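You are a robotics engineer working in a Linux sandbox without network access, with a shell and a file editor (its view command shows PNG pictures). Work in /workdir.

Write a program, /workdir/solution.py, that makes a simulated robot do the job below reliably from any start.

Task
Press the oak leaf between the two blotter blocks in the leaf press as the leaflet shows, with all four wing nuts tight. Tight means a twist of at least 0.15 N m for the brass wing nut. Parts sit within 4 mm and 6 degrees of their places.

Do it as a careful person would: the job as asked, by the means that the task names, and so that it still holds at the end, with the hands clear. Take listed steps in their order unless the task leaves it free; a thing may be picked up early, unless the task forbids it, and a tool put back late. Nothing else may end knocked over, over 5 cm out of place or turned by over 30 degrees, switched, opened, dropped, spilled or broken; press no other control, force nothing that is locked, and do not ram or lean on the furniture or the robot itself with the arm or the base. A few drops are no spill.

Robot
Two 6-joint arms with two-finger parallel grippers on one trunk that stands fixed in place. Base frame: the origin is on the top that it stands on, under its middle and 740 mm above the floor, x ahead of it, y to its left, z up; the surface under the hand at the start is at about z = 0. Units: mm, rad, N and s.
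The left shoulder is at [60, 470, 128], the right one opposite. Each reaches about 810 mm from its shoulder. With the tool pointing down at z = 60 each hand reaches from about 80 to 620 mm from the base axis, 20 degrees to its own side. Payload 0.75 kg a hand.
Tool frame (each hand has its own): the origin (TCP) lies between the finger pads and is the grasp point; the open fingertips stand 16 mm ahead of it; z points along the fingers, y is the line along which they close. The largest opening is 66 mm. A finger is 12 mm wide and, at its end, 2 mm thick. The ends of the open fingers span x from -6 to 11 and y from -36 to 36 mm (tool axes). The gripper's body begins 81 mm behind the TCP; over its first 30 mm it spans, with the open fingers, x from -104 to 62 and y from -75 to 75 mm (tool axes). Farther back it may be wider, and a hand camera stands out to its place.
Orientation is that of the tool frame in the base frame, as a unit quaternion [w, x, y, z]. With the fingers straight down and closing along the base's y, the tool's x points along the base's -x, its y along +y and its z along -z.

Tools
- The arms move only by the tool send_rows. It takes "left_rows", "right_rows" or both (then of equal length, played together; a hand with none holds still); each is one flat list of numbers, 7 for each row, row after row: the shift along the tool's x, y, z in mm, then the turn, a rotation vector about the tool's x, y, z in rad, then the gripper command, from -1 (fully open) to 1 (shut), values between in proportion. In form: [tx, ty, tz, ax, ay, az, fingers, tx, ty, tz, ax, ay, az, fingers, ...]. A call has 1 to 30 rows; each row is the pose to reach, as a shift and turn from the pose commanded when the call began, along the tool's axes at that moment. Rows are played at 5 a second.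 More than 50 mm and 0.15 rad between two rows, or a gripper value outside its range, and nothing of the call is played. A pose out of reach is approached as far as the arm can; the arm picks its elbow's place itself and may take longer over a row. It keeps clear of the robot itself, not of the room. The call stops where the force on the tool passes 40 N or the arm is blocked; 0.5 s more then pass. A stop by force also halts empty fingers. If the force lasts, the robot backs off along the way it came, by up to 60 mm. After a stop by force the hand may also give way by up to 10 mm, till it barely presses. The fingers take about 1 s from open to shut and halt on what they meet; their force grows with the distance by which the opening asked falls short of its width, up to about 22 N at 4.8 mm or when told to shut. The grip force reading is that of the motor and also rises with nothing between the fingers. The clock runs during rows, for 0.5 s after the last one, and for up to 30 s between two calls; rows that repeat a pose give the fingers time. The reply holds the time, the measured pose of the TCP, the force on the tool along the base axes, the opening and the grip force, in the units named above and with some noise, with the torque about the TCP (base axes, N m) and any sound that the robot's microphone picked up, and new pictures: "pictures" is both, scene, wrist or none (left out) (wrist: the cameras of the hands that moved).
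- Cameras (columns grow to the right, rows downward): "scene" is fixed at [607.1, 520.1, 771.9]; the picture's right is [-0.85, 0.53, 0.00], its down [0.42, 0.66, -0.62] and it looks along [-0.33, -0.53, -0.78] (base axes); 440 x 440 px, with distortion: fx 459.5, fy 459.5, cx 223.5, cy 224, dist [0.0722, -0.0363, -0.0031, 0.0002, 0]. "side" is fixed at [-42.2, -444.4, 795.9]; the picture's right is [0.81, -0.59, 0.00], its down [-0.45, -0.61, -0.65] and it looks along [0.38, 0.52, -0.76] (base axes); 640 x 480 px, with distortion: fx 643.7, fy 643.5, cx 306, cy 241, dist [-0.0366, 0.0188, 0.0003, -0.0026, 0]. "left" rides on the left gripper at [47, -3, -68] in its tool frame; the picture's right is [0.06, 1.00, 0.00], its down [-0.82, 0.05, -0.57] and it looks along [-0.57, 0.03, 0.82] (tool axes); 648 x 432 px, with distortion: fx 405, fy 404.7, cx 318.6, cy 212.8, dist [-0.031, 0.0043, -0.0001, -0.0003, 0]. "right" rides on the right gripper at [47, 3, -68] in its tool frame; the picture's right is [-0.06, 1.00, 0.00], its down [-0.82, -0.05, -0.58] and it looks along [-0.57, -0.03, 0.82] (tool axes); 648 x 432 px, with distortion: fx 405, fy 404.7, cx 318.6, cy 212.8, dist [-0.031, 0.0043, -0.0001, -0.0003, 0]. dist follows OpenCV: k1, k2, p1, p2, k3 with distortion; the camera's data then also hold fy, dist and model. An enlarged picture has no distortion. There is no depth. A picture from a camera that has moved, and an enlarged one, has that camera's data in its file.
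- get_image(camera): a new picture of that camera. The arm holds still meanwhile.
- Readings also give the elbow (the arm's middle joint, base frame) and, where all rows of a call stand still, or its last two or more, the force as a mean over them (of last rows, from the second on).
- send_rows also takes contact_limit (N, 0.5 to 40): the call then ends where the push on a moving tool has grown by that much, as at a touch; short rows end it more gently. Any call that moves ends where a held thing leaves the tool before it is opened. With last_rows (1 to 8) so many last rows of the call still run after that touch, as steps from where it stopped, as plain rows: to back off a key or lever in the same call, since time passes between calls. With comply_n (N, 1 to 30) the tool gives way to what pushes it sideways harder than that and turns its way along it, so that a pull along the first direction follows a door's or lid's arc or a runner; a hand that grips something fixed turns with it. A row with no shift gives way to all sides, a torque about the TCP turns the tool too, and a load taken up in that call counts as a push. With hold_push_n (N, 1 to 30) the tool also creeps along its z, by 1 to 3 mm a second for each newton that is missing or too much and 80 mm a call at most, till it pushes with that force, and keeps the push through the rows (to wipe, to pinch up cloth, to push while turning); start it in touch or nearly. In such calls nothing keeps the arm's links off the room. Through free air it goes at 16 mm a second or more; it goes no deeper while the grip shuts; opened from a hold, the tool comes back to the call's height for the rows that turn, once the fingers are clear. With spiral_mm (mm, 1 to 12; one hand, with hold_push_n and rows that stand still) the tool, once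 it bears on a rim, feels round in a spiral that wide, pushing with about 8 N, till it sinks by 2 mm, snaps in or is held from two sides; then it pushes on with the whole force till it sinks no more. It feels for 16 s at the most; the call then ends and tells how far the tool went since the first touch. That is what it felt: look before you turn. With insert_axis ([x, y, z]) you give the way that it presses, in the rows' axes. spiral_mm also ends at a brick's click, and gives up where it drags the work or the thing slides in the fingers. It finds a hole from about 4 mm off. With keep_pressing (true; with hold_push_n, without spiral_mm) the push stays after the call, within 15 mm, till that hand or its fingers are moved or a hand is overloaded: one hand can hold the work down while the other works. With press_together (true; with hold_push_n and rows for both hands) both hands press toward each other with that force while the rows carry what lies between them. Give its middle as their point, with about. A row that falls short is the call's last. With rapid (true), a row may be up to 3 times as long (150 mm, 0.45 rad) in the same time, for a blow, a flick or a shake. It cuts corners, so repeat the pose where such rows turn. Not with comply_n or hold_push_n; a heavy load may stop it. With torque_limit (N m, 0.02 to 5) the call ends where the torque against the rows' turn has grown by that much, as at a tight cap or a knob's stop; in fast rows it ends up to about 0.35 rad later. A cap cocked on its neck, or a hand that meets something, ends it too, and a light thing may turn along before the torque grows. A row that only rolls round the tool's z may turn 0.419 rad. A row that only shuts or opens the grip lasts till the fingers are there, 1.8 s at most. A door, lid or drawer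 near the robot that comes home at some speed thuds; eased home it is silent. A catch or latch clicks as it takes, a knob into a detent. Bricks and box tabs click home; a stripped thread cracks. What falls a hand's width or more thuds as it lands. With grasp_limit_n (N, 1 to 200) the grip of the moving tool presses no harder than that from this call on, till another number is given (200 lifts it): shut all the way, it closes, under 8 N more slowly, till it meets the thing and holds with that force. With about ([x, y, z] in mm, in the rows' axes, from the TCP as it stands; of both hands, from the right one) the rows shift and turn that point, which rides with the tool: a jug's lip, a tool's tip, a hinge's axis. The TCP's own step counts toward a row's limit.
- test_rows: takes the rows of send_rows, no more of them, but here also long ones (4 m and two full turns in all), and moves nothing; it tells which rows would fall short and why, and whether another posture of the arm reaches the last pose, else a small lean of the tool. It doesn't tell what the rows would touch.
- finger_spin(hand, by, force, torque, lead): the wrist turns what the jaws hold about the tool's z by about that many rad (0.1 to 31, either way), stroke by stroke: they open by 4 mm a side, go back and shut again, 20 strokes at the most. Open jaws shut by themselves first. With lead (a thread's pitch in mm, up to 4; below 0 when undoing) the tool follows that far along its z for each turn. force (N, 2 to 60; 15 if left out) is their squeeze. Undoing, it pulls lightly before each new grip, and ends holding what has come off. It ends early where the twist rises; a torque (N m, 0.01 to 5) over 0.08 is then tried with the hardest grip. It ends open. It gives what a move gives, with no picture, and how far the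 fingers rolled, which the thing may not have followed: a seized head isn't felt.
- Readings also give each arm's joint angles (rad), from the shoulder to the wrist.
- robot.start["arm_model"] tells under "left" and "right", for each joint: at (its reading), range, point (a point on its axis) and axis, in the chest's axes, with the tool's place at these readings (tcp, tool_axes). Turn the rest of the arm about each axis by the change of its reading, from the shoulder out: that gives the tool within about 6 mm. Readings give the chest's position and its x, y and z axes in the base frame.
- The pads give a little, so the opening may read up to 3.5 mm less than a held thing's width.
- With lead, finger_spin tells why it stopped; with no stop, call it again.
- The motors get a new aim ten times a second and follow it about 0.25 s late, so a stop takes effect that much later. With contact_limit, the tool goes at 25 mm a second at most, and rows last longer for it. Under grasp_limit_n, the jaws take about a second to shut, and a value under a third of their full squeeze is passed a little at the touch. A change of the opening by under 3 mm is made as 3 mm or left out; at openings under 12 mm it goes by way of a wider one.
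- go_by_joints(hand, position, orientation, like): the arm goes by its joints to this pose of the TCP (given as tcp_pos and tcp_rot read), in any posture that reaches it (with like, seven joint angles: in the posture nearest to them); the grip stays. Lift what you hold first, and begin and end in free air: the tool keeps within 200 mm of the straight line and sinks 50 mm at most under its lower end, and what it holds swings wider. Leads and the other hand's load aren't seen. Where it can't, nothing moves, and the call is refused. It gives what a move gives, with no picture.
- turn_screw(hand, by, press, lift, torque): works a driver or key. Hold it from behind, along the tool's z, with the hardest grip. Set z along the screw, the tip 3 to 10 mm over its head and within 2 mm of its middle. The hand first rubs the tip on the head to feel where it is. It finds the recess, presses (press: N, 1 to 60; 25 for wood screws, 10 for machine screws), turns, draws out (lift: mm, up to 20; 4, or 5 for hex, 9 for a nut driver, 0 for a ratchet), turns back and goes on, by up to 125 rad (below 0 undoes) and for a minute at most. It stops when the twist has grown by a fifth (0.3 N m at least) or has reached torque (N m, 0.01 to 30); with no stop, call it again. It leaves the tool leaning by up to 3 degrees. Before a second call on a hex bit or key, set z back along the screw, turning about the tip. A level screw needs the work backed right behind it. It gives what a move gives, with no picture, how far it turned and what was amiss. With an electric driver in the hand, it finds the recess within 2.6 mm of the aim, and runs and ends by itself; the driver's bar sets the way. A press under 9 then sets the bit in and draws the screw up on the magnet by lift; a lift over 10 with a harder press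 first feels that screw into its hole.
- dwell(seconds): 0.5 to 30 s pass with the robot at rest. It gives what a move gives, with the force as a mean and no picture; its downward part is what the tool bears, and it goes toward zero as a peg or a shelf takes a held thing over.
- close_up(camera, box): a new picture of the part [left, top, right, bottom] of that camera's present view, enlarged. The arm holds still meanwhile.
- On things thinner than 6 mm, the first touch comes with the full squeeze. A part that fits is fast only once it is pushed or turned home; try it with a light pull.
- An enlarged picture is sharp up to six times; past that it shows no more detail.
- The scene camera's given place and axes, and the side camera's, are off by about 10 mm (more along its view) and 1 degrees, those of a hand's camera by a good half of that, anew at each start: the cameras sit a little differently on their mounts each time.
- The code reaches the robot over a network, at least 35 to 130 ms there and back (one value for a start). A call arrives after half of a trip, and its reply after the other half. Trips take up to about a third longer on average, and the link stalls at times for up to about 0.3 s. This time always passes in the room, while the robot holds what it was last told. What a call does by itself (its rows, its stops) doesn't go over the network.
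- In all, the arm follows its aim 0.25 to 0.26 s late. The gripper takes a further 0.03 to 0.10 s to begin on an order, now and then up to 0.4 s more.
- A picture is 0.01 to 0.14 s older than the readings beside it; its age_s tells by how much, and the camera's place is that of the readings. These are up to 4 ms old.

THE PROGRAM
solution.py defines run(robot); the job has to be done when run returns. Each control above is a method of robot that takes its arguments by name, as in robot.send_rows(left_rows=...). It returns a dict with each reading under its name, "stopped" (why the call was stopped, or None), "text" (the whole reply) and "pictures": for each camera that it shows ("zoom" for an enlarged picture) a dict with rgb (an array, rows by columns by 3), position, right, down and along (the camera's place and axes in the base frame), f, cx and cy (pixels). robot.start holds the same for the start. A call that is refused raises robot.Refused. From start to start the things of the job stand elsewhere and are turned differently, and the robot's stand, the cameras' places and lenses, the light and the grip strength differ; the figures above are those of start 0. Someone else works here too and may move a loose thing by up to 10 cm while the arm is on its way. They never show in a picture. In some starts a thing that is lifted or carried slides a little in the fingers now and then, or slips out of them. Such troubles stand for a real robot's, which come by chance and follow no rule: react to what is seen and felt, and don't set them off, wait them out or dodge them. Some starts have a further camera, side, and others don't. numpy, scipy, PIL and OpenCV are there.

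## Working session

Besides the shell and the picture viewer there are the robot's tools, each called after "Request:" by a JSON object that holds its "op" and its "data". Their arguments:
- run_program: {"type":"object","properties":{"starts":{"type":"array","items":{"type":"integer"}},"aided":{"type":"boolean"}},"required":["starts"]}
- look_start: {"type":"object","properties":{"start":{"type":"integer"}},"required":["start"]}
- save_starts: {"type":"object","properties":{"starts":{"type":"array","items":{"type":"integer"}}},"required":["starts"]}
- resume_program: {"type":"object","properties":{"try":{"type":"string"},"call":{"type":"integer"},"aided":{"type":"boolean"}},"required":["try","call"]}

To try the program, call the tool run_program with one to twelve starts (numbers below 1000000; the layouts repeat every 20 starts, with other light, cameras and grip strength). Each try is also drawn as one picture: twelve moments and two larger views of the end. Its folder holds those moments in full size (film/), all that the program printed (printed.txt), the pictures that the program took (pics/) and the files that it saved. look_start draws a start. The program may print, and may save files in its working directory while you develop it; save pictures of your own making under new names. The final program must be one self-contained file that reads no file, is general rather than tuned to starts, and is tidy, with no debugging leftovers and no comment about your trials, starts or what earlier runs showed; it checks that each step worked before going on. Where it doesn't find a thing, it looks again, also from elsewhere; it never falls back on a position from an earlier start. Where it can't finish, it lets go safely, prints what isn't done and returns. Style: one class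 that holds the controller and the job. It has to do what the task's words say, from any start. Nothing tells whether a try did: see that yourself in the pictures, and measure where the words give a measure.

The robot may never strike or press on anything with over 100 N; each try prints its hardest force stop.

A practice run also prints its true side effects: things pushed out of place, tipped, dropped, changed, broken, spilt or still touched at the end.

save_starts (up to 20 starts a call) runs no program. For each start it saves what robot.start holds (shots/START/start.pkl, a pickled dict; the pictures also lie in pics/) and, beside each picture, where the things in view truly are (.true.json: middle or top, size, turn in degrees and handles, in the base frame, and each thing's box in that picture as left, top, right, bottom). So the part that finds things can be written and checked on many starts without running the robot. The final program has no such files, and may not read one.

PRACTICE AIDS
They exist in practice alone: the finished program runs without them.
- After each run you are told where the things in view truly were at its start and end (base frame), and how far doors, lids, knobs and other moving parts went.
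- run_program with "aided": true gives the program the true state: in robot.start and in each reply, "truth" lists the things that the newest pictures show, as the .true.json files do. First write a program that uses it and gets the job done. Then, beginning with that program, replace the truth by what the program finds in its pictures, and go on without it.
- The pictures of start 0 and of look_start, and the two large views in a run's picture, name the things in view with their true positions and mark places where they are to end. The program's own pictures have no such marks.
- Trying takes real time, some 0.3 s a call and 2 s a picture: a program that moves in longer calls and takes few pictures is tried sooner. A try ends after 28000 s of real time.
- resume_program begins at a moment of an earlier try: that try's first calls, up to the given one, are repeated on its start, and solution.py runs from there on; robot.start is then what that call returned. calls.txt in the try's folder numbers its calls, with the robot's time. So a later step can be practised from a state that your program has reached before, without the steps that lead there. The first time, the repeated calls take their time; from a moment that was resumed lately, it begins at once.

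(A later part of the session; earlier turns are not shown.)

```bash
cd /workdir && cat p7_nuts.py
```

```text
    # ------------------------------------------------------------------------------ reach

    def reach(self, arm, point):
        """How far the arm has to stretch to turn a nut at a point."""
        return stretch(arm, level(*point[:2], 97, 0) @ DOWN)

    def nearest(self, point):
        return min(self.arms, key=lambda arm: self.reach(arm, point))

    def arm_for(self, stud):
        """The arm that works at a stud: the right one, by the nuts, unless it is too far."""
        left, right = (self.reach(arm, self.tip(stud)) for arm in self.arms)
        return self.right if right < max(left, 578) else self.left

    def farthest(self, base):
        return max(min(self.reach(arm, point) for arm in self.arms) for point in apply(base, STUDS))

    def may_stand(self, base):
        """Whether the press at this pose is near where it stood and clear of the parts beside it."""
        rim = apply(base, along(rectangle(105, 55), 5)[:, :3])
        return norm(base[:2, 3] - self.origin) < 41 and all(
            (abs(apply(inv(part.T), rim)) - part.points.max(0))[:, :2].max(1).min() > 10
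            for part in self.parts[len(self.stack):])

    def pull(self):
        """The shift of the press that brings all its studs within reach, if one is needed."""
        if self.farthest(self.base) < (591 if self.stack else 585) or len(self.mounted) == 4:
            return None
        shifts = [np.array([x, y, 0.]) for x, y in product(range(-42, 1, 2), range(-20, 21, 2))]
        shifts = [d for d in shifts if self.may_stand(shift(*d) @ self.base)] + [np.zeros(3)]
        pull = min(shifts, key=lambda d: max(self.farthest(shift(*d) @ self.base) - 579, 0) + .05 * norm(d))
        return pull if norm(pull) > 7 else None

    def draw_near(self):
        """Pull the press a little towards the robot, by a stud."""
        pull, studs = self.pull(), [stud for stud in range(4) if stud not in self.mounted]
        stud = max(studs, key=lambda stud: pull @ self.tip(stud))
        point = self.tip(stud) * [1, 1, 0] + [0, 0, self.top()[2, 3] + 6]
        arm = self.nearest(point)
        grip = min((grasp(point, np.arctan2(d[1], d[0]), 0, 4) for d in (pull, -pull)),
                   key=lambda T: strain(arm, T)[1])
        LOG("pull", pull, stud, arm.name, self.farthest(self.base))
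        self.travel(arm, shift(z=50) @ grip)
        self.set_gap(arm, 30)
        self.approach(arm, grip, 1)
        self.set_gap(arm, SHUT, grasp_limit_n=200)
        if not 2 < arm.gap < 9:
            raise RuntimeError("the fingers missed the stud")
        begin = self.tool(arm)
        for more in range(0, 30, 4):  # the arm gives, so the aim leads until the press has followed
            self.move(arm, shift(*pull * (1 + more / norm(pull))) @ begin, speed=.25)
            short = pull - (self.tool(arm) - begin)[:3, 3] * [1, 1, 0]
            LOG(" short", short)
            if short @ pull < 4 * norm(pull):
                break
        self.base = shift(*pull - short) @ self.base
        self.send(arm, [arm.q + droop(arm, arm.q)[0]] * 2)
        self.release(arm, 50)
        self.find_press(arm)

    # ------------------------------------------------------------------------- loose nuts

    def fit_nut(self, view, point, floor):
        """The pose of the nut that stands or lies near a point, if there is one."""
        guesses = solid_candidates(view, nut_model, point, nut_poses(*point[:2], floor), 10, 3)
        found = best(fit([view], nut_model, guess, [2, 2, 2, .15, .15, .15], (6, 4, 3, 3))
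                     for score, guess in guesses if score > .55)
        LOG(*(("  nut?", round(guesses[0][0], 2), round(found.share, 2), show(found.T)) if found else ()))
        if found is None or found.share < .65:
            return None
        return levelled(found.T) if tilt_of(found.T) < .2 else found.T

    def misses(self, nut):
        """How often the fingers came for a nut at this place in vain."""
        return sum(norm((T - nut.T)[:3, 3]) < 30 for T in self.missed)

    def note_nuts(self, view):
        """Note the nuts in a view that are not known yet, be they beside the press or on it."""
        top = self.top()
        view = hide(view, apply(top, np.vstack([circle(*ring) for ring in KNOB])),
                    *[apply(self.base @ T, NUT_POINTS) for T in self.mounted.values()])
        around = hide(view, apply(top, box_points(105, 55, top[2, 3] - BOARD_TOP)))
        for seen, floor in ((around, BOARD_TOP), (view, top[2, 3])):
            for point in [point for point in spots(seen, floor + 8) if self.floor(point) == floor][:10]:
                T = self.fit_nut(seen, point, floor)
                if T is None or any(norm((T - nut.T)[:2, 3]) < 15 for nut in self.loose):
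                    continue
                stud = min(range(4), key=lambda stud: norm(T[:3, 3] - self.tip(stud)))
                if tilt_of(T) > .1 or norm(T[:2, 3] - self.tip(stud)[:2]) > 6:
                    self.loose.append(make_nut(T))
                elif stud not in self.mounted:
                    self.mounted[stud] = inv(self.base) @ T
                    self.turned[stud] = max(self.turned[stud], FIRST_TURN)

    def find_nuts(self):
        """Search until there is a nut to go on with, first where one fell."""
        places = [(self.nearest(place), place[:2]) for place in self.fallen]
        places += [(self.right, (x, -y)) for x, y in [(385, 230)] + SIDE]
        places += [(arm, place) for place in [self.base[:2, 3]] + MIDDLE for arm in self.arms]
        places += [(self.left, place) for place in SIDE]
        mounted = len(self.mounted)
        for arm, place in places:
            self.note_nuts(self.overlook(arm, (*place, BOARD_TOP), 270))
            self.fallen = self.fallen[1:]
            if len(self.mounted) > mounted or any(self.misses(nut) < 3 for nut in self.loose):
                return
        if not self.loose:
            raise RuntimeError("a wing nut was not found")

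    def plan_pick(self, arm, T, grips):
        """The cost of the best of these grips on a nut at T, and that grip."""
        plans = []
        for grip, bad in grips:
            tool = T @ grip.T
            lean = np.pi - tilt_of(tool)
            if lean < .65:
                q, awkward = strain(arm, tool)
                awkward += strain(arm, shift(z=30) @ tool)[1]
                cost = bad + awkward + (lean / .4)**2 + .1 * abs(q - arm.q)[5]
                if cost < np.inf and self.room(tool, grip.opening, -1) > -2:
                    alike = sum(is_near(tool, other, 30, .5) for other in self.missed)
                    sight = np.linspace(T[:3, 3], apply(shift(z=32) @ tool, arm.camera[:3, 3]), 20)
                    hidden = any(point[2] < self.floor(point) for point in sight[1:])
                    plans.append((cost + 5 * alike + 15 * hidden, grip))
        return min(plans, key=lambda plan: plan[0], default=(np.inf, None))

    def needed(self):
        """The arms that have a stud left without a nut."""
        return [arm for arm in self.arms
                if any(self.arm_for(stud) is arm for stud in range(4) if stud not in self.mounted)]

    def plan_nut(self, nut):
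        """The arm and the grip for a nut, and whether it can go on a stud with them."""
        for arm in self.needed() * int(tilt_of(nut.T) < .3 and self.misses(nut) < 3):
            grip = self.plan_pick(arm, nut.T, tip_grips(nut.T, [0]))[1]
            if grip:
                return arm, grip, True
        grips = tip_grips(nut.T) + rough_grips(nut.T)
        plans = [(*self.plan_pick(arm, nut.T, grips), arm) for arm in self.arms]
        _, grip, arm = min(plans, key=lambda plan: plan[0] + 2 * plan[2].parked)
        if not grip:
            raise RuntimeError("a wing nut lies out of reach")
        return arm, grip, False

    def pick_nut(self, nut):
        """Pick up a nut after a close look. Tell with which arm, and whether it can go on a stud."""
        for looks in range(4):
            arm, grip, ready = self.plan_nut(nut)
            overs = [shift(z=z) @ nut.T @ grip.T for z in (32, 45, 60)]
            over = next((T for T in overs if self.room(T, OPEN) > 2), overs[-1])
            if looks and is_near(over, self.tool(arm), 12, .3):
                break
            self.travel(arm, over)
            self.set_gap(arm, OPEN)
            floor = apply(nut.T, NUT_POINTS)[:, 2].min()
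            T = self.fit_nut(self.look(arm), np.r_[nut.T[:2, 3], floor + 8], floor)
            if T is None:
                self.missed.append(nut.T @ grip.T)
                raise RuntimeError("a wing nut is not where it was")
            nut.T = same_way(T, nut.T)
        LOG(" pick", arm.name, ready, grip.rough, show(nut.T @ grip.T), grip.width)
        self.missed.append(nut.T @ grip.T)
        self.take(arm, nut, grip)
        self.missed.pop()
        return arm, ready

    def standing(self, nut, spot):
        """The ways to stand a nut at a spot: their cost, its pose when let go and its pose at rest."""
        rest = spot @ shift(z=BOSS_HEIGHT)
        onward = min(self.plan_pick(arm, rest, tip_grips(rest, [0]))[0] + 3 * (arm is self.right)
                     for arm in self.needed())
        tilts = [] if nut.grip.rough else np.radians([0, 10, -10, 20, -20])
        return [(onward + (tilt / .15)**2, shift(z=BOSS_RADIUS * abs(np.sin(tilt))) @ rest @ turn(x=tilt),
                 rest) for tilt in tilts]

    def lying(self, nut, spot):
        """Likewise, the way to put a nut down at a spot as it lay."""
        attitude = pose(rotation=nut.T[:3, :3])
        rest = spot @ shift(z=-apply(attitude, NUT_POINTS)[:, 2].min()) @ attitude
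        onward = min(self.plan_pick(self.nearest(rest[:3, 3]), rest, tip_grips(rest))[0], 20)
        outward = abs((inv(self.top()) @ spot)[:2, 3] / [105, 55]).max()
        return [(onward + 12 * outward, shift(z=2) @ rest, rest)]

    def plan_put(self, arm, nut):
        """The best pose in which to let the held nut go on the top plate, and its pose at rest."""
        for ways in (self.standing, self.lying):
            plans = []
            for (x, y), yaw in product(STAGES, np.arange(0, 2 * np.pi, np.pi / 12)):
                spot = self.top() @ level(x, y, 0, yaw)
                room = min(norm(spot[:2, 3] - top[:2]) - radius for top, radius in self.posts())
                for cost, goal, rest in ways(nut, spot) if room > 20 else []:
                    T = goal @ inv(nut.held)
                    cost += 30 / room + strain(arm, T)[1] + strain(arm, shift(z=30) @ T)[1]
                    if cost < np.inf and self.room(T, nut.grip.opening) > 1:
                        plans.append((cost, goal, rest))
            if plans:
                return min(plans, key=lambda plan: plan[0])[1:]
        raise RuntimeError("there is no room for a wing nut on the top plate")

    def stage_nut(self, arm, nut):
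        """Put the nut in the hand on the top plate, wings up if the grip allows it."""
        if not nut.grip.rough:
            self.inspect(arm)
        goal, rest = self.plan_put(arm, nut)
        LOG(" stand", show(goal), show(goal @ inv(nut.held)), strain(arm, goal @ inv(nut.held)))
        self.travel(arm, shift(z=25) @ goal @ inv(nut.held))
        if not nut.grip.rough:
            self.inspect(arm)
        self.approach(arm, goal @ inv(nut.held), 1)
        LOG(" put", untwist(inv(goal) @ self.tool(arm) @ nut.held) * [1, 1, 1, 57, 57, 57])
        self.release(arm, 40)
        self.loose.append(make_nut(rest))

    def add_nut(self):
        """Take the next nut a step further: put it on the top plate, or start it on a stud."""
        nut = max(self.loose,
                  key=lambda nut: 3 * (nut.T[2, 3] > BASE_TOP) + tilt_of(nut.T) - 2 * self.misses(nut))
        LOG("nut", show(nut.T))
        self.loose = [other for other in self.loose if other is not nut]
        self.fallen.insert(0, nut.T[:3, 3])
        arm, ready = self.pick_nut(nut)
        self.fallen.pop(0)
        (self.start_nut if ready else self.stage_nut)(arm, nut)

    # ---------------------------------------------------------------------- nuts on studs

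    def upright(self, arm, point, roll):
        """The tool's pose straight down at a point, with the last joint at this angle."""
        T = shift(*point) @ DOWN
        return T @ turn(z=roll - strain(arm, T)[0][5])

    def over_stud(self, arm, tip, height):
        """The tool's pose with the held nut's foot this high over a stud, wound back for turning."""
        foot = apply(arm.load.held, [0, 0, -BOSS_HEIGHT])
        return self.upright(arm, tip + [0, 0, height], -2.6) @ shift(*-foot)

    def locate_stud(self, arm, stud):
        """Measure the tip of a stud from two places beside each other, with a nut in the hand."""
        over, views = self.over_stud(arm, self.tip(stud), 32), []
        for T in (over @ shift(x=-25), over):
            self.travel(arm, T)
            views.append(self.inspect(arm))
            self.refit_press(views[-1], 15)
        guess = shift(*self.tip(stud))
        found = best(fit(views, stud_model, guess, [3, 3, .25, .001, .001, .001], (10, 8, 6, 4, 3, 3),
                         shift(x, y) @ guess) for x, y in product((-3, 0, 3), repeat=2))
        LOG(" stud", stud, round(found.share, 2), found.T[:3, 3] - self.tip(stud))
        if found.share < .55:
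            raise RuntimeError("the press is not where it was")
        return found.T[:3, 3]

    def start_nut(self, arm, nut):
        """Set the nut in the hand on a stud and give it its first turn."""
        stud = max((stud for stud in range(4) if stud not in self.mounted and self.arm_for(stud) is arm),
                   key=lambda stud: self.reach(arm, self.tip(stud)))
        self.inspect(arm)
        for push, slack in ((2, 1.1), (2.5, 1.3), (3, 2), (3.5, 5), (4, 5)):
            tip = self.locate_stud(arm, stud)
            if tilt_of(nut.held @ DOWN) > .14:
                raise RuntimeError("a wing nut sits askew in the fingers")
            seat = shift(*STUDS[stud, :2], STUD_HEIGHT + BOSS_HEIGHT - 2.5)
            self.mounted[stud], self.turned[stud] = seat, 0
            self.sink(arm, self.over_stud(arm, tip, 0), 5, push)
            aside, above = self.seating(arm, tip)
            if aside < 2.4 and aside + above < slack and self.first_turn(arm, stud):  # not on the rim
                aside, above = self.seating(arm, tip)
                if aside < 4.5 and above < -.5:
                    self.mounted[stud] = seat @ turn(z=yaw_of(inv(self.base) @ self.tool(arm) @ nut.held))
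                    self.release(arm, 25)
                    return
            LOG(" not rolled", arm.gap, self.turned[stud])
            self.roll(arm, -2.9 - arm.q[5])
            del self.mounted[stud]
            if not self.holds(arm, 4):
                raise RuntimeError("a wing nut has slipped")
            self.lift(arm, 25)
        raise RuntimeError("a wing nut does not go on its stud")

    def seating(self, arm, tip):
        """How far the held nut's foot is beside and above a stud's tip, provided it shows upright."""
        try:
            self.inspect(arm)
        except RuntimeError:
            return np.inf, np.inf
        foot = self.tool(arm) @ arm.load.held @ shift(z=-BOSS_HEIGHT)
        LOG(" sits", foot[:3, 3] - tip, "%.0f" % (57 * tilt_of(foot)))
        return norm(foot[:2, 3] - tip[:2]) if tilt_of(foot) < .17 else np.inf, foot[2, 3] - tip[2]

    def first_turn(self, arm, stud):
        """Turn the nut in the hand, which bears on a stud, and tell whether it turned freely."""
        before = arm.q[5]
        stopped = self.roll(arm, FIRST_TURN, .3, torque_limit=.2)
        self.turned[stud] = arm.q[5] - before
        return not stopped

    def is_down(self, stud):
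        """Whether the nut on a stud was last seen down at the top plate."""
        return (self.base @ self.mounted[stud])[2, 3] - BOSS_HEIGHT < self.top()[2, 3] + 3.7

    def sight_nut(self, arm, stud):
        """Measure the nut on a stud, which also tells where the press has slid to."""
        view, guess = self.look(arm), self.base @ self.mounted[stud]
        poses = [guess @ turn(z=yaw) for yaw in np.arange(-9, 9) * np.pi / 18]
        found = best(fit([view], nut_model, T, [3, 3, 3, .03, .03, .3], (10, 6, 4, 3, 3))
                     for _, T in solid_candidates(view, nut_model, guess[:3, 3], poses, 8, 3))
        if found.share < .6 or tilt_of(found.T) > .1:
            LOG("  not seen", round(found.share, 2), untwist(inv(guess) @ found.T) * [1, 1, 1, 57, 57, 57])
            return False
        self.base = shift(*found.T[:2, 3] - guess[:2, 3]) @ self.base
        self.mounted[stud] = levelled(inv(self.base) @ found.T)
        self.turned[stud] -= yaw_of(inv(guess) @ found.T)
        LOG("  see", round(found.share, 2), untwist(inv(guess) @ found.T) * [1, 1, 1, 57, 57, 57], "high %.2f turned %.2f" % (found.T[2, 3] - 10 - self.top()[2, 3], self.turned[stud]))
        return True

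    def spanner(self, arm, stud):
        """The tool's pose with a finger behind each wing of the nut on a stud, with room to turn it."""
        T = self.base @ self.mounted[stud]
        poses = [grasp(T[:3, 3], yaw_of(T) + yaw - .3, 0, -1.2, 1) for yaw in (0, np.pi)]
        return min(poses, key=lambda T: abs(strain(arm, T)[0][5] + 1.2))

    def visit(self, stud):
        """Bring an open hand down around the nut on a stud, and tell which arm it is."""
        arm = self.arm_for(stud)
        for attempt in range(2):
            if attempt:
                self.find_press(arm)
            self.travel(arm, shift(z=22) @ self.spanner(arm, stud))
            self.set_gap(arm, 48)
            if self.sight_nut(arm, stud):
                self.move(arm, shift(z=22) @ self.spanner(arm, stud))
                self.approach(arm, self.spanner(arm, stud), .6)
                if self.sight_nut(arm, stud):
                    return arm
                self.lift(arm, 30)
        del self.mounted[stud]
        raise RuntimeError("a wing nut is not on its stud")

    def feel_round(self, arm, angle):
        """Roll on in small steps, by this angle at most, and tell whether the twist rose to its goal."""
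        twists = [0]
        while angle > 0 and np.mean(twists[-2:]) < TWIST:
            step = np.clip((TWIST + .05 - twists[-1]) / 4, .025, .1)
            stopped, angle = self.roll(arm, step), angle - step
            twists.append(arm.twist)
            if stopped or arm.gap < 19.2 or (max(twists) > .25 and max(twists[-2:]) < .1):
                LOG("  slipped", stopped, twists[-12:], arm.gap)
                raise RuntimeError("the fingers slipped off a wing nut")
        LOG("  twists", len(twists), twists[-12:], arm.gap)
        return np.mean(twists[-2:]) >= TWIST

    def stroke(self, arm, stud, angle, feeling):
        """Push a nut's wings round with the fingers' edges, and tell whether the nut resisted."""
        goal = self.spanner(arm, stud)
        if not is_near(goal, self.tool(arm), [1.8, 1.8, 6], .1):
            LOG("  centre", untwist(inv(self.tool(arm)) @ goal) * [1, 1, 1, 57, 57, 57])
            self.approach(arm, goal, .6)
        self.settle(arm, goal)
        self.set_gap(arm, 20)
        if arm.gap > 22:
            raise RuntimeError("the fingers caught on a wing nut")
        before, angle = arm.q[5], min(angle + BACKLASH, 2.7 - arm.q[5])
        resisted = self.feel_round(arm, angle) if feeling else self.roll(arm, angle, .3, torque_limit=.15)
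        angle = max(arm.q[5] - before - BACKLASH, 0)
        LOG("  turn %.2f" % angle, arm.gap, resisted, arm.twist)
        self.turned[stud] += angle
        self.mounted[stud] = shift(z=-PITCH * angle / (2 * np.pi)) @ self.mounted[stud] @ turn(z=-angle)
        self.roll(arm, -BACKLASH)
        self.set_gap(arm, 48)
        if not feeling:
            self.roll(arm, strain(arm, self.spanner(arm, stud))[0][5] - arm.q[5] - arm.offset[5])
        if not self.sight_nut(arm, stud):
            raise RuntimeError("a wing nut is not where it was")
        return resisted

    def run_down(self, stud):
        """Turn a nut down until it is just above the top plate, which a single nut would tip."""
        arm, resisted = self.visit(stud), False
        for _ in range(14):
            if not resisted and self.turned[stud] < RUN_DOWN - .3:
                resisted = self.stroke(arm, stud, RUN_DOWN - self.turned[stud], False)
        self.lift(arm, 30)
        self.turned[stud] = RUN_DOWN
        if not resisted and not self.is_down(stud):
            self.loose.append(make_nut(self.base @ self.mounted.pop(stud)))
            self.turned[stud] = 0
            print("A wing nut has not taken the thread.")

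    def tighten(self):
        """Turn the next nut, crosswise, a little further. If it gave way, the others are due again."""
        stud, self.rota = self.rota[0], self.rota[1:] + self.rota[:1]
        tight, self.tight = self.tight - {stud}, set()
        arm = self.visit(stud)
        before = self.turned[stud]
        resisted = self.stroke(arm, stud, 1.6, True)
        self.lift(arm, 30)
        LOG("  tighten", stud, "%.2f -> %.2f" % (before, self.turned[stud]), resisted)
        if resisted and self.is_down(stud):
            self.tight = {stud} | (tight if self.turned[stud] - before < .25 else set())

    # ---------------------------------------------------------------------------- the job

    def next_step(self):
        """The step that is due, with its arguments, or None when the job is done."""
        if not self.calibrated:
            return self.survey,
        if any(part.home is None for part in self.parts):
            return self.take_stock,
        if self.pull() is not None:
            return self.draw_near,
        if not self.closed():
            return self.add_part, self.parts[len(self.stack)]
        for stud in self.mounted:
            if self.turned[stud] < RUN_DOWN - 3:
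                return self.run_down, stud
        if len(self.mounted) < 4:
            return (self.add_nut if self.loose else self.find_nuts),
        if len(self.tight) < 4:
            return self.tighten,
        return None

    def undone(self):
        """What is left of the job, in words."""
        left = [f"the {part.name} is not in the press" for part in self.parts[len(self.stack):]]
        return left + [f"{4 - len(self.tight)} wing nuts are not tight"] * (len(self.tight) < 4)

    def run(self):
        """Do the steps in their order. After a step that did not work, recover and try again."""
        in_a_row = 0
        for _ in range(120):
            try:
                if in_a_row:
                    self.recover()
                step = self.next_step()
                if step is None:
                    break
                self.checkpoint(step, in_a_row)
                step[0](*step[1:])
                in_a_row = 0
            except (RuntimeError, ValueError, self.robot.Refused) as trouble:
                print("Trying again:", trouble)
                in_a_row, self.doubt = in_a_row + 1, True
                if in_a_row > 7:
                    break
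        for _ in range(2):
            with suppress(RuntimeError, self.robot.Refused):
                self.withdraw()
        print("Not done: " + "; ".join(self.undone()) if self.undone() else "The leaf is pressed.")
```

```bash
cd /workdir && cat p1_geom.py p4_space.py && cat dev/build.py dev/final.py dev/tail_dev.py dev/tail_run.py dev/tail_tmp.py
```

```text
"""Press the oak leaf between two blotters in the leaf press and tighten its four wing nuts.

All poses are 4 x 4 matrices in the base frame, in mm and rad. The readings of the arms are off
by degrees, so the program first calibrates each arm and its camera on the press base. Every
part is then located by fitting its edges to pictures of the hand cameras.
"""
from contextlib import suppress
from copy import copy
from functools import lru_cache
from itertools import product
from types import SimpleNamespace

import cv2
import numpy as np
from numpy.linalg import inv, norm
from scipy.optimize import least_squares
from scipy.spatial.transform import Rotation

# ---------------------------------------------------------------------------------- poses


def pose(position=(0, 0, 0), rotation=np.eye(3)):
    T = np.eye(4)
    T[:3, :3], T[:3, 3] = rotation, position
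    return T


def shift(x=0., y=0., z=0.):
    return pose((x, y, z))


def turn(x=0., y=0., z=0.):
    return pose(rotation=cv2.Rodrigues(np.array([x, y, z], float))[0])


def twist(six):
    """The pose with this shift and rotation vector."""
    return shift(*six[:3]) @ turn(*six[3:])


def untwist(T):
    return np.r_[T[:3, 3], Rotation.from_matrix(T[:3, :3]).as_rotvec()]


def level(x, y, z, yaw):
    return shift(x, y, z) @ turn(z=yaw)


def yaw_of(T):
    return np.arctan2(T[1, 0] - T[0, 1], T[0, 0] + T[1, 1])


def tilt_of(T):
    return np.arccos(np.clip(T[2, 2], -1, 1))


def levelled(T):
    return level(*T[:3, 3], yaw_of(T))


def wrap(angle, period=2 * np.pi):
    return (angle + period / 2) % period - period / 2


def same_way(T, like):
    """The pose of a thing with two like ends, the way round that is closest to `like`."""
    return T if T[:3, 0] @ like[:3, 0] > 0 else T @ FLIP


def is_near(T, other, distance, angle):
    """Whether a pose lies within this distance and angle of another, along that one's axes."""
    error = untwist(inv(other) @ T)
    return np.hypot(norm(error[:3] / distance), norm(error[3:] / angle)) < 1


def apply(T, points):
    return np.asarray(points, float) @ T[:3, :3].T + T[:3, 3]


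DOWN = turn(y=np.pi)  # fingers down, the camera looking along x
FLIP = turn(z=np.pi)

# ----------------------------------------------------------------------------- kinematics

JOINTS = [0, 1, 3, 4, 5, 6]  # the entries of a reading that are real joints
SHOULDER, ROLL = np.eye(6)[[1, 5]]
LONGEST = 594.  # from the shoulder to the wrist
OPEN, SHUT = 67., -1.  # openings to ask of the fingers


def make_arm(name, start):
    """An arm's geometry with all joints at zero, and its state. Both arms count angles alike."""
    model = start["arm_model"][name]
    at, points, axes, limits = (np.array(model[key], float)[JOINTS]
                                for key in ("at", "point", "axis", "range"))
    T, home_points, signs = shift(*np.round(start["chest position"])), [], []
    for angle, point, axis in zip(at, points, axes):
        home_points.append(apply(T, point))
        signs.append(np.sign((T[:3, :3] @ axis).sum()))
        T = T @ shift(*point) @ turn(*-angle * axis / norm(axis)) @ shift(*-point)
    _, shoulder, elbow, _, wrist, _ = home_points
    return SimpleNamespace(
        name=name, side=np.sign(shoulder[1]), sign=np.array(signs), limits=np.sort(limits.T * signs, 0),
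        shoulder=shoulder, upper=(elbow - shoulder) * [1, 0, 1], fore=norm(wrist - elbow),
        hand=norm(apply(T, model["tcp"]) - wrist),
        q=at * signs, command=None, offset=np.zeros(6), opening=OPEN, gap=66.,
        load=None, parked=False)


def forward(arm, q):
    return (shift(*arm.shoulder) @ turn(z=q[0]) @ turn(y=q[1]) @ shift(*arm.upper) @ turn(y=q[2])
            @ shift(z=arm.fore) @ turn(z=q[3]) @ turn(y=q[4]) @ turn(z=q[5]) @ shift(z=arm.hand))


def stretch(arm, T):
    """The distance from the shoulder to the wrist with the tool at T."""
    return norm(T[:3, 3] - arm.hand * T[:3, 2] - arm.shoulder)


def inverse(arm, T, like, longest=np.inf):
    """The joint angles that reach T, or come closest to it, with the wrist posture of `like`."""
    d, upper = T[:3, 3] - arm.hand * T[:3, 2] - arm.shoulder, norm(arm.upper)
    span = np.clip(norm(d), 50, min(upper + arm.fore - 1e-3, longest))
    heading, lean = np.arctan2(d[1], d[0]), np.arctan2(norm(d[:2]), d[2])
    upper_lean = (lean - np.arccos((span**2 + upper**2 - arm.fore**2) / (2 * span * upper))
                  - np.arctan2(arm.upper[0], arm.upper[2]))
    fore_lean = lean + np.arccos((span**2 + arm.fore**2 - upper**2) / (2 * span * arm.fore))
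    W = turn(y=-fore_lean) @ turn(z=-heading) @ T
    options = np.array([[heading, upper_lean, fore_lean - upper_lean,
                         np.arctan2(s * W[1, 2], s * W[0, 2]), s * np.arccos(min(W[2, 2], 1)),
                         np.arctan2(s * W[2, 1], -s * W[2, 0])] for s in (1, -1)])
    return min(options, key=lambda q: norm((q - like)[3:5]))


def route(arm, q, goals, speed=1.):
    """Joint angles, a row apart, along straight lines from q through these poses."""
    path = []
    for goal in goals:
        end, origin = inverse(arm, goal, q, LONGEST + 2), forward(arm, q)[:3, 3]
        rows = max(norm(goal[:3, 3] - origin) / 28, abs(end - q).max() / .1) / speed
        for share in (1 - np.cos(np.linspace(0, np.pi, int(rows) + 3)[1:])) / 2:
            between = q + share * (end - q)
            T = pose(origin + share * (goal[:3, 3] - origin), forward(arm, between)[:3, :3])
            path.append(inverse(arm, T, between, LONGEST + 2))
        q = end
    return path


def droop(arm, q):
    """How far each joint rests from its command: the middle and half the width of the dead band."""
    lever = (apply(turn(y=q[1]), arm.upper)[0] + arm.fore * np.sin(q[1] + q[2]) - 450) / 100
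    weight = arm.load.weight if arm.load else 0
    return (np.array([0, -17 - 3.8 * lever - 4 * weight, -8.5 - 2.3 * weight, 0, 0, 0]) / 1000,
            np.array([2.5, 13.5 + 3.5 * lever, 7, 3, 3, 2.5]) / 1000)


def allowed(arm, q, margin):
    """The closest joint angles that keep this far from the joints' ends."""
    return np.clip(q, arm.limits[0] + margin, arm.limits[1] - margin)


def strain(arm, T):
    """The joint angles for T and how awkward they are, which is infinite out of reach."""
    q = inverse(arm, T, [0, 0, 0, 0, 1.5, 0])
    span = stretch(arm, T)
    if span > LONGEST or q[4] < .35 or (allowed(arm, q - arm.offset, .1) != q - arm.offset).any():
        return q, np.inf
    return q, (max(span - 550, 0) / 20)**2 + .1 * q[5]**2 + .5 * q[3]**2

# ---------------------------------------------------------------------------------- space

MIDDLE = [(290, 30), (250, 110), (300, -70), (390, 50), (200, 0)]  # where to look for the press
SIDE = [(320, 250), (240, 250), (420, 270), (320, 140), (320, 370)]  # and for parts, on the left
STAGES = [*product((-45, 0, 45), (-38, 38)), *product((-85, -55, 55, 85), [0])]  # on the top plate


def finger_solids(gap):
    """The corners of both fingers in the tool frame."""
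    finger = np.array([[9.6, 0, 16], [-.4, 0, 16], [9.6, 1.7, 16], [-.4, 1.7, 16], [23, 29, -50],
                       [-24, 29, -50], [-24, 6.5, -50], [23, 6.5, -50]]) + [0, gap / 2, 0]
    return [finger, finger * [1, -1, 1]]


@lru_cache
def hand_points(gap):
    """Points on the outside of the hand, in the tool frame."""
    points = [along(rectangle(83, 75, z) - [21, 0, 0], 20)[:, :3] for z in (-81, -130)]
    points += [rectangle(14, 14, -64) + [54, 0, 0], circle(50, -200)]
    for finger in finger_solids(gap):
        edges = np.linspace(finger[:4], finger[[7, 6, 4, 5]], 14)
        points += [*edges, *(edges[:, ::2] + edges[:, 1::2]) / 2]
    return np.vstack(points)
import sys,glob
s=''.join(open(f).read() for f in sorted(glob.glob('/workdir/p[0-9]_*.py')))
for t in sys.argv[1:]: s+='\n\n'+open(t).read()
open('/workdir/solution.py','w').write(s); compile(s,'solution.py','exec'); print(len(s.splitlines()),'lines')
import glob,re,sys
s=''.join(open(f).read() for f in sorted(glob.glob('/workdir/p[0-9]_*.py')))
s=''.join(l for l in s.splitlines(True) if not l.strip().startswith(('LOG(','self.checkpoint(')))
s=s.replace(' rgb=rgb,\n','\n')
s+='\n\ndef run(robot):\n    LeafPress(robot).run()\n'
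out=sys.argv[1] if len(sys.argv)>1 else '/workdir/solution.py'
compile(s,out,'exec'); assert 'LOG' not in s and 'show(' not in s
open(out,'w').write(s); print(len(s.splitlines()),'lines; longest',max(map(len,s.splitlines())))
import pickle,os,time,json
np.set_printoptions(precision=2,suppress=True,linewidth=180)
_fit=fit; FITS=[]
def fit(views,model,*a,**k):
    r=_fit(views,model,*a,**k)
    for v in views: v.__dict__.setdefault('fits',[]).append((inv(v.T)@r.T,model,r.share,r.support))
    return r
def draw(v,name):
    im=(v.rgb[:,:,::-1]*(.85+.15*v.free[...,None])).astype(np.uint8).copy(); best={}
    for f in getattr(v,'fits',[]):
        c=(v.T@f[0])[:2,3]; k=[k for k in best if k[0]==f[1].__name__ and norm(np.array(k[1])-c)<25]
        k=k[0] if k else (f[1].__name__,tuple(c))
        if k not in best or f[3]>best[k][3]*.9: best[k]=f
    for i,((C,model,share,sup),col) in enumerate(zip(best.values(),[(255,0,0),(0,0,255),(0,160,0),(255,0,255)]*19)):
        T=v.T@C
        for E,*_ in model(apply(inv(T),v.T[:3,3])):
            for u in project(v,apply(T,E[:,:3])).clip(-999,9999): cv2.circle(im,tuple(np.round(u*16).astype(int)),12,col,-1,cv2.LINE_AA,4)
        cv2.putText(im,'%s %.2f %d'%(model.__name__[:-6],share,sup),(5,40+18*i),0,.5,col,1,cv2.LINE_AA)
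    cv2.putText(im,name,(5,20),0,.6,(0,255,255),2)
    cv2.imwrite(name+'.jpg',im)
class Counter:
    def __init__(s,r): s.r=r; s.start=r.start; s.Refused=r.Refused; s.n=0; s.t=0; s.log=open('texts.txt','w')
    def __getattr__(s,k):
        def f(**kw):
            s.n+=1; r=getattr(s.r,k)(**kw); s.t=r.get('time',s.t); s.last=r
            print('##',s.n,k,{a:b for a,b in kw.items() if 'rows' not in a},[len(b)//7 for a,b in kw.items() if '_rows' in a and a!='last_rows'],'\n'+'\n'.join(l for l in r['text'].splitlines() if not l.startswith(('chest','left_elbow','right_elbow'))),file=s.log,flush=True)
            if 'truth' in r:
                t=r['truth']; t=t if isinstance(t,list) else t['things']
                with open('truth.txt','a') as o: print(json.dumps([s.n,s.t,k,[(x['name'].split()[-1],*x['centre'],x.get('yaw'),x.get('tilt')) for x in t if x['name'].split()[-1] in('base','block','leaf','plate')]]),file=o)
            return r
        return f
class Pick(pickle.Pickler):
    def persistent_id(s,o): return o.__name__ if type(o)==type(draw) and o.__name__ in globals() else None
class Unpick(pickle.Unpickler):
    def persistent_load(s,n): return globals()[n]
class Dev(LeafPress):
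    def __init__(s,robot):
        s.views=[]; s.signed=True; super().__init__(Counter(robot))
    def look(s,*a,**k):
        v=super().look(*a,**k); v.fits=[]; v.name='v%03d'%s.robot.n; s.flush(3); s.views.append(v); return v
    def flush(s,keep=0):
        while len(s.views)>keep:
            v=s.views.pop(0); draw(v,v.name)
            d={k:x for k,x in v.__dict__.items() if k in('K','T','rgb','free','tool','q')}; d['arm']=v.arm.name
            if KEEP: np.savez_compressed(v.name+'.npz',**d)
    def checkpoint(s,step,row):
        s.troubles=getattr(s,'troubles',0)+(row>0)
        if s.robot.t>CAP or s.troubles>MOST: raise KeyError('dev cap')
        if 'truth' in s.robot.start and len(s.stack)>3:
            for cam in s.robot.start['pictures']:
                if cam in('scene','side'): s.robot.get_image(camera=cam)
        print('== %s %s call %d t %.0f real %.0f cpu %.0f'%(step[0].__name__,[getattr(a,'name',a) for a in step[1:]],s.robot.n,s.robot.t,time.time()-T0,time.process_time()),flush=True); s.save('c%d'%s.robot.n,True)
    def drift(s):
        t=s.robot.r.get_image(camera='scene')['truth']; t=t if isinstance(t,list) else t['things']; s.robot.n+=1
        b=[x for x in t if 'base' in x['name']]
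        if not b: return
        b=b[0]; B=level(*b['centre'],np.radians(b['yaw'])); out=[]
        for x in sorted(t,key=lambda x:x['centre'][2]):
            d=apply(inv(B),x['centre'])
            if norm(d[:2])<15 and 'base' not in x['name'] and 'board' not in x['name']: out.append('z%d(%.1f %.1f|%d)'%(x['centre'][2],*d[:2],wrap(x['yaw']-b['yaw'],180)))
        LOG('DRIFT',b['centre'][:2],b['yaw'],*out)
    def save(s,name,quiet=False):
        st={k:v for k,v in s.__dict__.items() if k not in('robot','views')}; st['n']=s.robot.n; st['start']=s.robot.start
        p=Pick(open(name+'.pkl','wb')); p.dump(st); del p; quiet or print('saved',name,'call',s.robot.n,'t',s.robot.t)
    @classmethod
    def load(cls,robot,f):
        s=cls.__new__(cls); st=Unpick(open('/workdir/runs/'+f+'.pkl','rb')).load(); s.robot=Counter(robot); s.robot.n=st.pop('n'); s.robot.start=st.pop('start'); s.views=[]; s.__dict__.update(st)
        if not st.get('signed'):
            for a in s.arms: a.q=a.q*a.sign; a.command=a.command*a.sign; a.offset=a.offset*a.sign
        s.__dict__.setdefault('missed',[]); s.turned=[s.turned.get(k,0) for k in range(4)] if type(s.turned) is dict else s.turned
        s.signed=True; return s
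KEEP=True; CAP=4000; MOST=12; T0=time.time()
def show(T): return np.r_[T[:3,3],np.degrees([yaw_of(T),tilt_of(T)])]

_log=open('log.txt','a'); _print=print
def print(*a,**k):
    if 'file' not in k: _print(*a,file=_log,flush=True)
    if 'file' in k or not str(a[0]).startswith('=='): _print(*a,**k)
def LOG(*a):
    if a: _print(*a,file=_log,flush=True)
def run(robot):
    J=Dev(robot)
    try: J.run()
    finally: J.flush()
class Stop(Dev):
    def next_step(s): return None if len(s.stack)>=2 else super().next_step()
def run(robot):
    J=Stop.load(robot,'066_start112/c125')
    try: J.run()
    finally: J.flush()
```

```bash
cd /workdir && cat p3_models.py
```

```text
# ---------------------------------------------------------------------------------- parts
# A flat part's frame lies in the middle of its top face, x along its length. A nut's frame lies
# in the middle of its boss's top face, x along its wings and z the way they point.

BOARD_TOP, BASE_TOP = 9., 30.
STUDS = rectangle(89, 39)
STUD_HEIGHT, STUD_RADIUS, HOLE_RADIUS = 41.5, 3., 3.75
PLATE_THICKNESS, BLOTTER_THICKNESS, BASE_THICKNESS = 14., 9., 21.
BOSS_RADIUS, BOSS_HEIGHT, BORE_RADIUS, WING_HALF = 7.5, 10., 3.4, 1.8
PITCH = 1.
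FIRST_TURN = 5.2  # as far as the wrist can roll in one go
RUN_DOWN = 2 * np.pi * 5.6 / PITCH  # the turn that leaves a nut half a millimetre short of tight
BACKLASH = .35  # how far the fingers roll before they meet the wings
TWIST = .33  # N m to tighten to, since the nuts take load off each other and friction adds to the reading
WING_TIP = 5.5  # the height of the flats at the wings' ends
WING = np.array([(6.9, -7), (12.2, -4.4), (17.5, 1.8), (17.9, 3.7), (17.9, 7.4), (17, 9.7),
                 (14.7, 10.8), (11, 10.8), (9.6, 9.6), (5.7, 0)])
KNOB_HEIGHT = 23.
KNOB = np.array([(15.6 * np.cos(a), KNOB_HEIGHT + 10.3 * np.sin(a)) for a in np.linspace(-1.2, 1.2, 7)])
LEAF = np.array([(-55.7, 1), (-46, 6.8), (-40, 9.6), (-34, 11), (-30, 10.3), (-28, 9), (-20, 15.5),
                 (-12.5, 19.8), (-7, 21), (-2, 19.5), (1, 16.5), (2, 14.3), (10, 21.8), (15, 25),
                 (19.5, 26.1), (24, 24.5), (28, 20), (29.8, 15.2), (35, 21), (41.5, 23.2), (47, 21),
                 (52, 15.5), (55.4, 9.5), (58, 11), (62, 9.7), (66, 5), (67.5, 0)]) * 1.01 - [5.65, 0]
LOBES = [(13.9, -1, 52), (-12.6, -1, 43), (36.3, -1, 47)]


def slab_edges(half_length, half_width, thickness, eye):
    """A slab's top edges that face away from the eye, those that face it, and its visible feet."""
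    far, near = [np.zeros((0, 6))], [np.zeros((0, 6))]
    corners = rectangle(half_length, half_width)
    for a, b in zip(corners, np.roll(corners, -1, 0)):
        (far if np.cross(b - a, eye - a)[2] > 0 else near).append(along([a, b], 4, False)[1:-1])
    near = np.vstack(near)
    return np.vstack(far), near, near - [0, 0, thickness, 0, 0, 0]


def stud_edges(eye, lowest):
    sides = []
    for stud in STUDS:
        aside = np.cross([0, 0, 1], eye - stud)
        aside *= STUD_RADIUS / norm(aside)
        low, high = stud + [0, 0, lowest], stud + [0, 0, STUD_HEIGHT - 2]
        sides += [along([low + aside, high + aside], 3, False),
                  along([high - aside, low - aside], 3, False)]
    return np.vstack(sides)


def base_model(eye):
    far, _, _ = slab_edges(105, 55, BASE_THICKNESS, eye)
    return [(along(rectangle(76.2, 30.3), 4), "line", (1, 0, 0), .06),
            (far, "step", (0, 1, 0), .03), (stud_edges(eye, 6), "any", (.1, 1, 1), .07)]


def blotter_model(eye):
    far, near, feet = slab_edges(74, 28, BLOTTER_THICKNESS, eye)
    return [(far, "step", (1, -.5, -.5), .15), (near, "step", (1, 0, 0), .08),
            (feet, "step", (.3, -1, -1), .15)]


def leaf_model(eye):
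    outline = np.vstack([LEAF * [1, -1], LEAF[-2::-1]])
    edges = along(np.c_[outline, np.full(len(outline), -.5)], 2)
    return [(edges[::2], "step", (0, 1, .3), .08), (edges[1::2], "any", (.5, 1, 1), .07)]


def plate_model(eye):
    far, near, _ = slab_edges(105, 55, PLATE_THICKNESS, eye)
    holes = np.vstack([along(circle(HOLE_RADIUS, 0, stud), 1.6) for stud in STUDS])
    return [(far, "any", (.5, 1, 1), .05), (near, "step", (1, 0, 0), .15),
            (holes, "step", (-1, 0, 0), .25), (knob_edges(eye), "any", (.5, 1, 1), .15)]


def knob_edges(eye):
    return silhouette([np.vstack([circle(*ring) for ring in KNOB])], eye, 3)


def stud_model(eye):
    """A stud above the top plate, in the frame of its tip."""
    stud = np.vstack([circle(STUD_RADIUS, -.4), circle(STUD_RADIUS, -7)])
    return [(silhouette([stud], eye, .8), "step", (.2, -1, -1), .08)]


def nut_solids():
    boss = np.vstack([circle(BOSS_RADIUS, 0), circle(BOSS_RADIUS, -BOSS_HEIGHT)])
    wing = np.vstack([np.insert(WING, 1, y, axis=1) for y in (WING_HALF, -WING_HALF)])
    return [boss, wing, wing * [-1, 1, 1]]


NUT = nut_solids()
NUT_POINTS = np.vstack(NUT)


def nut_model(eye):
    edges, rise = [silhouette(NUT, eye, 1.2)], eye[2] / norm(eye)
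    if rise > .6 or rise < -.4:
        edges.append(along(circle(BORE_RADIUS, 0 if rise > 0 else -BOSS_HEIGHT), 1.2))
    return [(np.vstack(edges), "any", (.6, 1, 1), .15)]


def nut_poses(x, y, floor):
    """The ways in which a nut can stand or lie around this point."""
    poses = [level(x, y, floor + BOSS_HEIGHT, yaw) for yaw in np.arange(18) * np.pi / 18]
    for pitch, height in ((90, 7.3), (110, 6.8)):
        poses += [level(x, y, floor + height, yaw) @ turn(x=np.radians(pitch))
                  for yaw in np.arange(30) * np.pi / 15]
    return poses


def finger_model(gap):
    """The outline of the fingers' ends, in the tool frame, as the hand's own camera sees it."""
    corners = np.array([[16.8, 16.5, -19], [9.6, 1.65, 16], [9.6, 0, 16], [-.4, 0, 16],
                        [-13.1, 3.5, -19]]) + [0, gap / 2, 0]
    samples = np.vstack([along(corners, 1.2, False), along(corners[::-1] * [1, -1, 1], 1.2, False)])
    return lambda eye: [(samples, "step", (-1, 0, 0), .15)]


def box_points(half_length, half_width, thickness):
    rim = along(rectangle(half_length, half_width), 20)[:, :3]
    rim = np.vstack([rim, rectangle(half_length, half_width)])
    return np.vstack([rim, rim - [0, 0, thickness]])


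def make_part(name, model, points, handles, squeeze, weight=0., **more):
    """`points` span its body. A handle is a place to grip it: x, z and the width there."""
    return SimpleNamespace(name=name, model=model, points=points, thickness=-points[:, 2].min(),
                           handles=handles, squeeze=squeeze, weight=weight,
                           T=None, home=None, tried=[], misses=0, **more)


def tries(part, point):
    """How often the fingers came to this point of a part in vain."""
    return sum(norm(point - other) < 12 for other in part.tried)


def make_blotter(name):
    return make_part(name, blotter_model, box_points(74, 28, BLOTTER_THICKNESS),
                     [(x, -2, 56) for x in (0, -22, 22, -44, 44)], 10, rest=30, period=np.pi, depth=4.5)


def make_leaf():
    return make_part("leaf", leaf_model, box_points(62, 26, 2), LOBES, 10,
                     rest=23, period=2 * np.pi, depth=5.5)


def make_plate():
    return make_part("top plate", plate_model, box_points(105, 55, PLATE_THICKNESS),
                     [(0, KNOB_HEIGHT, 31)], 200, 1.4, rest=33, period=np.pi, depth=8)


def make_nut(T):
    nut = make_part("wing nut", nut_model, NUT_POINTS, [], 15)
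    nut.T = T
    return nut


def make_grip(T, width, push=0, side=0, rough=False):
    """The tool's pose in a part's frame, the part's width there, how far to press the fingers on
    the ground, from which side a grip on the faces comes, and whether the part may turn in it."""
    return SimpleNamespace(T=T, width=width, opening=min(max(width + 11, 24), OPEN),
                           push=push, side=side, rough=rough)


def grasp(point, yaw, lean, depth, aside=3.):
    """The tool's pose with a point `depth` behind the fingers' ends and `aside` towards the camera."""
    return level(*point, yaw) @ DOWN @ turn(y=lean) @ shift(-aside, 0, depth - 16)


def tip_grips(T, pitches=range(-120, 91, 10)):
    """The grips on the wing tips of a nut at T, turned about the wings, each with how bad it is."""
    hold = (4.5, 3) if tilt_of(T) > .8 else (6.5, 1)
    return [(make_grip(grasp((0, 0, WING_TIP), yaw, np.radians(pitch), *hold), 2 * WING[:, 0].max()),
             (pitch / (45 if pitch < 0 else 30))**2 + 8 * (not -100 <= pitch <= 70))
            for yaw in (np.pi / 2, -np.pi / 2) for pitch in pitches]


def rough_grips(T):
    """The grips from above on whatever they meet of a nut at T, each with how bad it is."""
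    grips = []
    for yaw, lean in product(np.arange(24) * np.pi / 12, np.radians([0, 15, -15, 30, -30])):
        points = apply(turn(z=-yaw) @ T, NUT_POINTS)
        ends = [np.average(points, 0, np.exp(side * (points[:, 1] - points[0, 1]) / 2)) for side in (1, -1)]
        middle = np.mean(ends, 0)
        depth = (middle[2] - points[:, 2].min() - 1) / np.cos(lean)
        tool = grasp(apply(turn(z=yaw), middle), yaw, lean, depth, 4)
        grips.append((make_grip(inv(T) @ tool, np.ptp(points[:, 1]), rough=True),
                      16 + .7 * norm((ends[0] - ends[1]) * [1, 0, .5])))
    return grips
```

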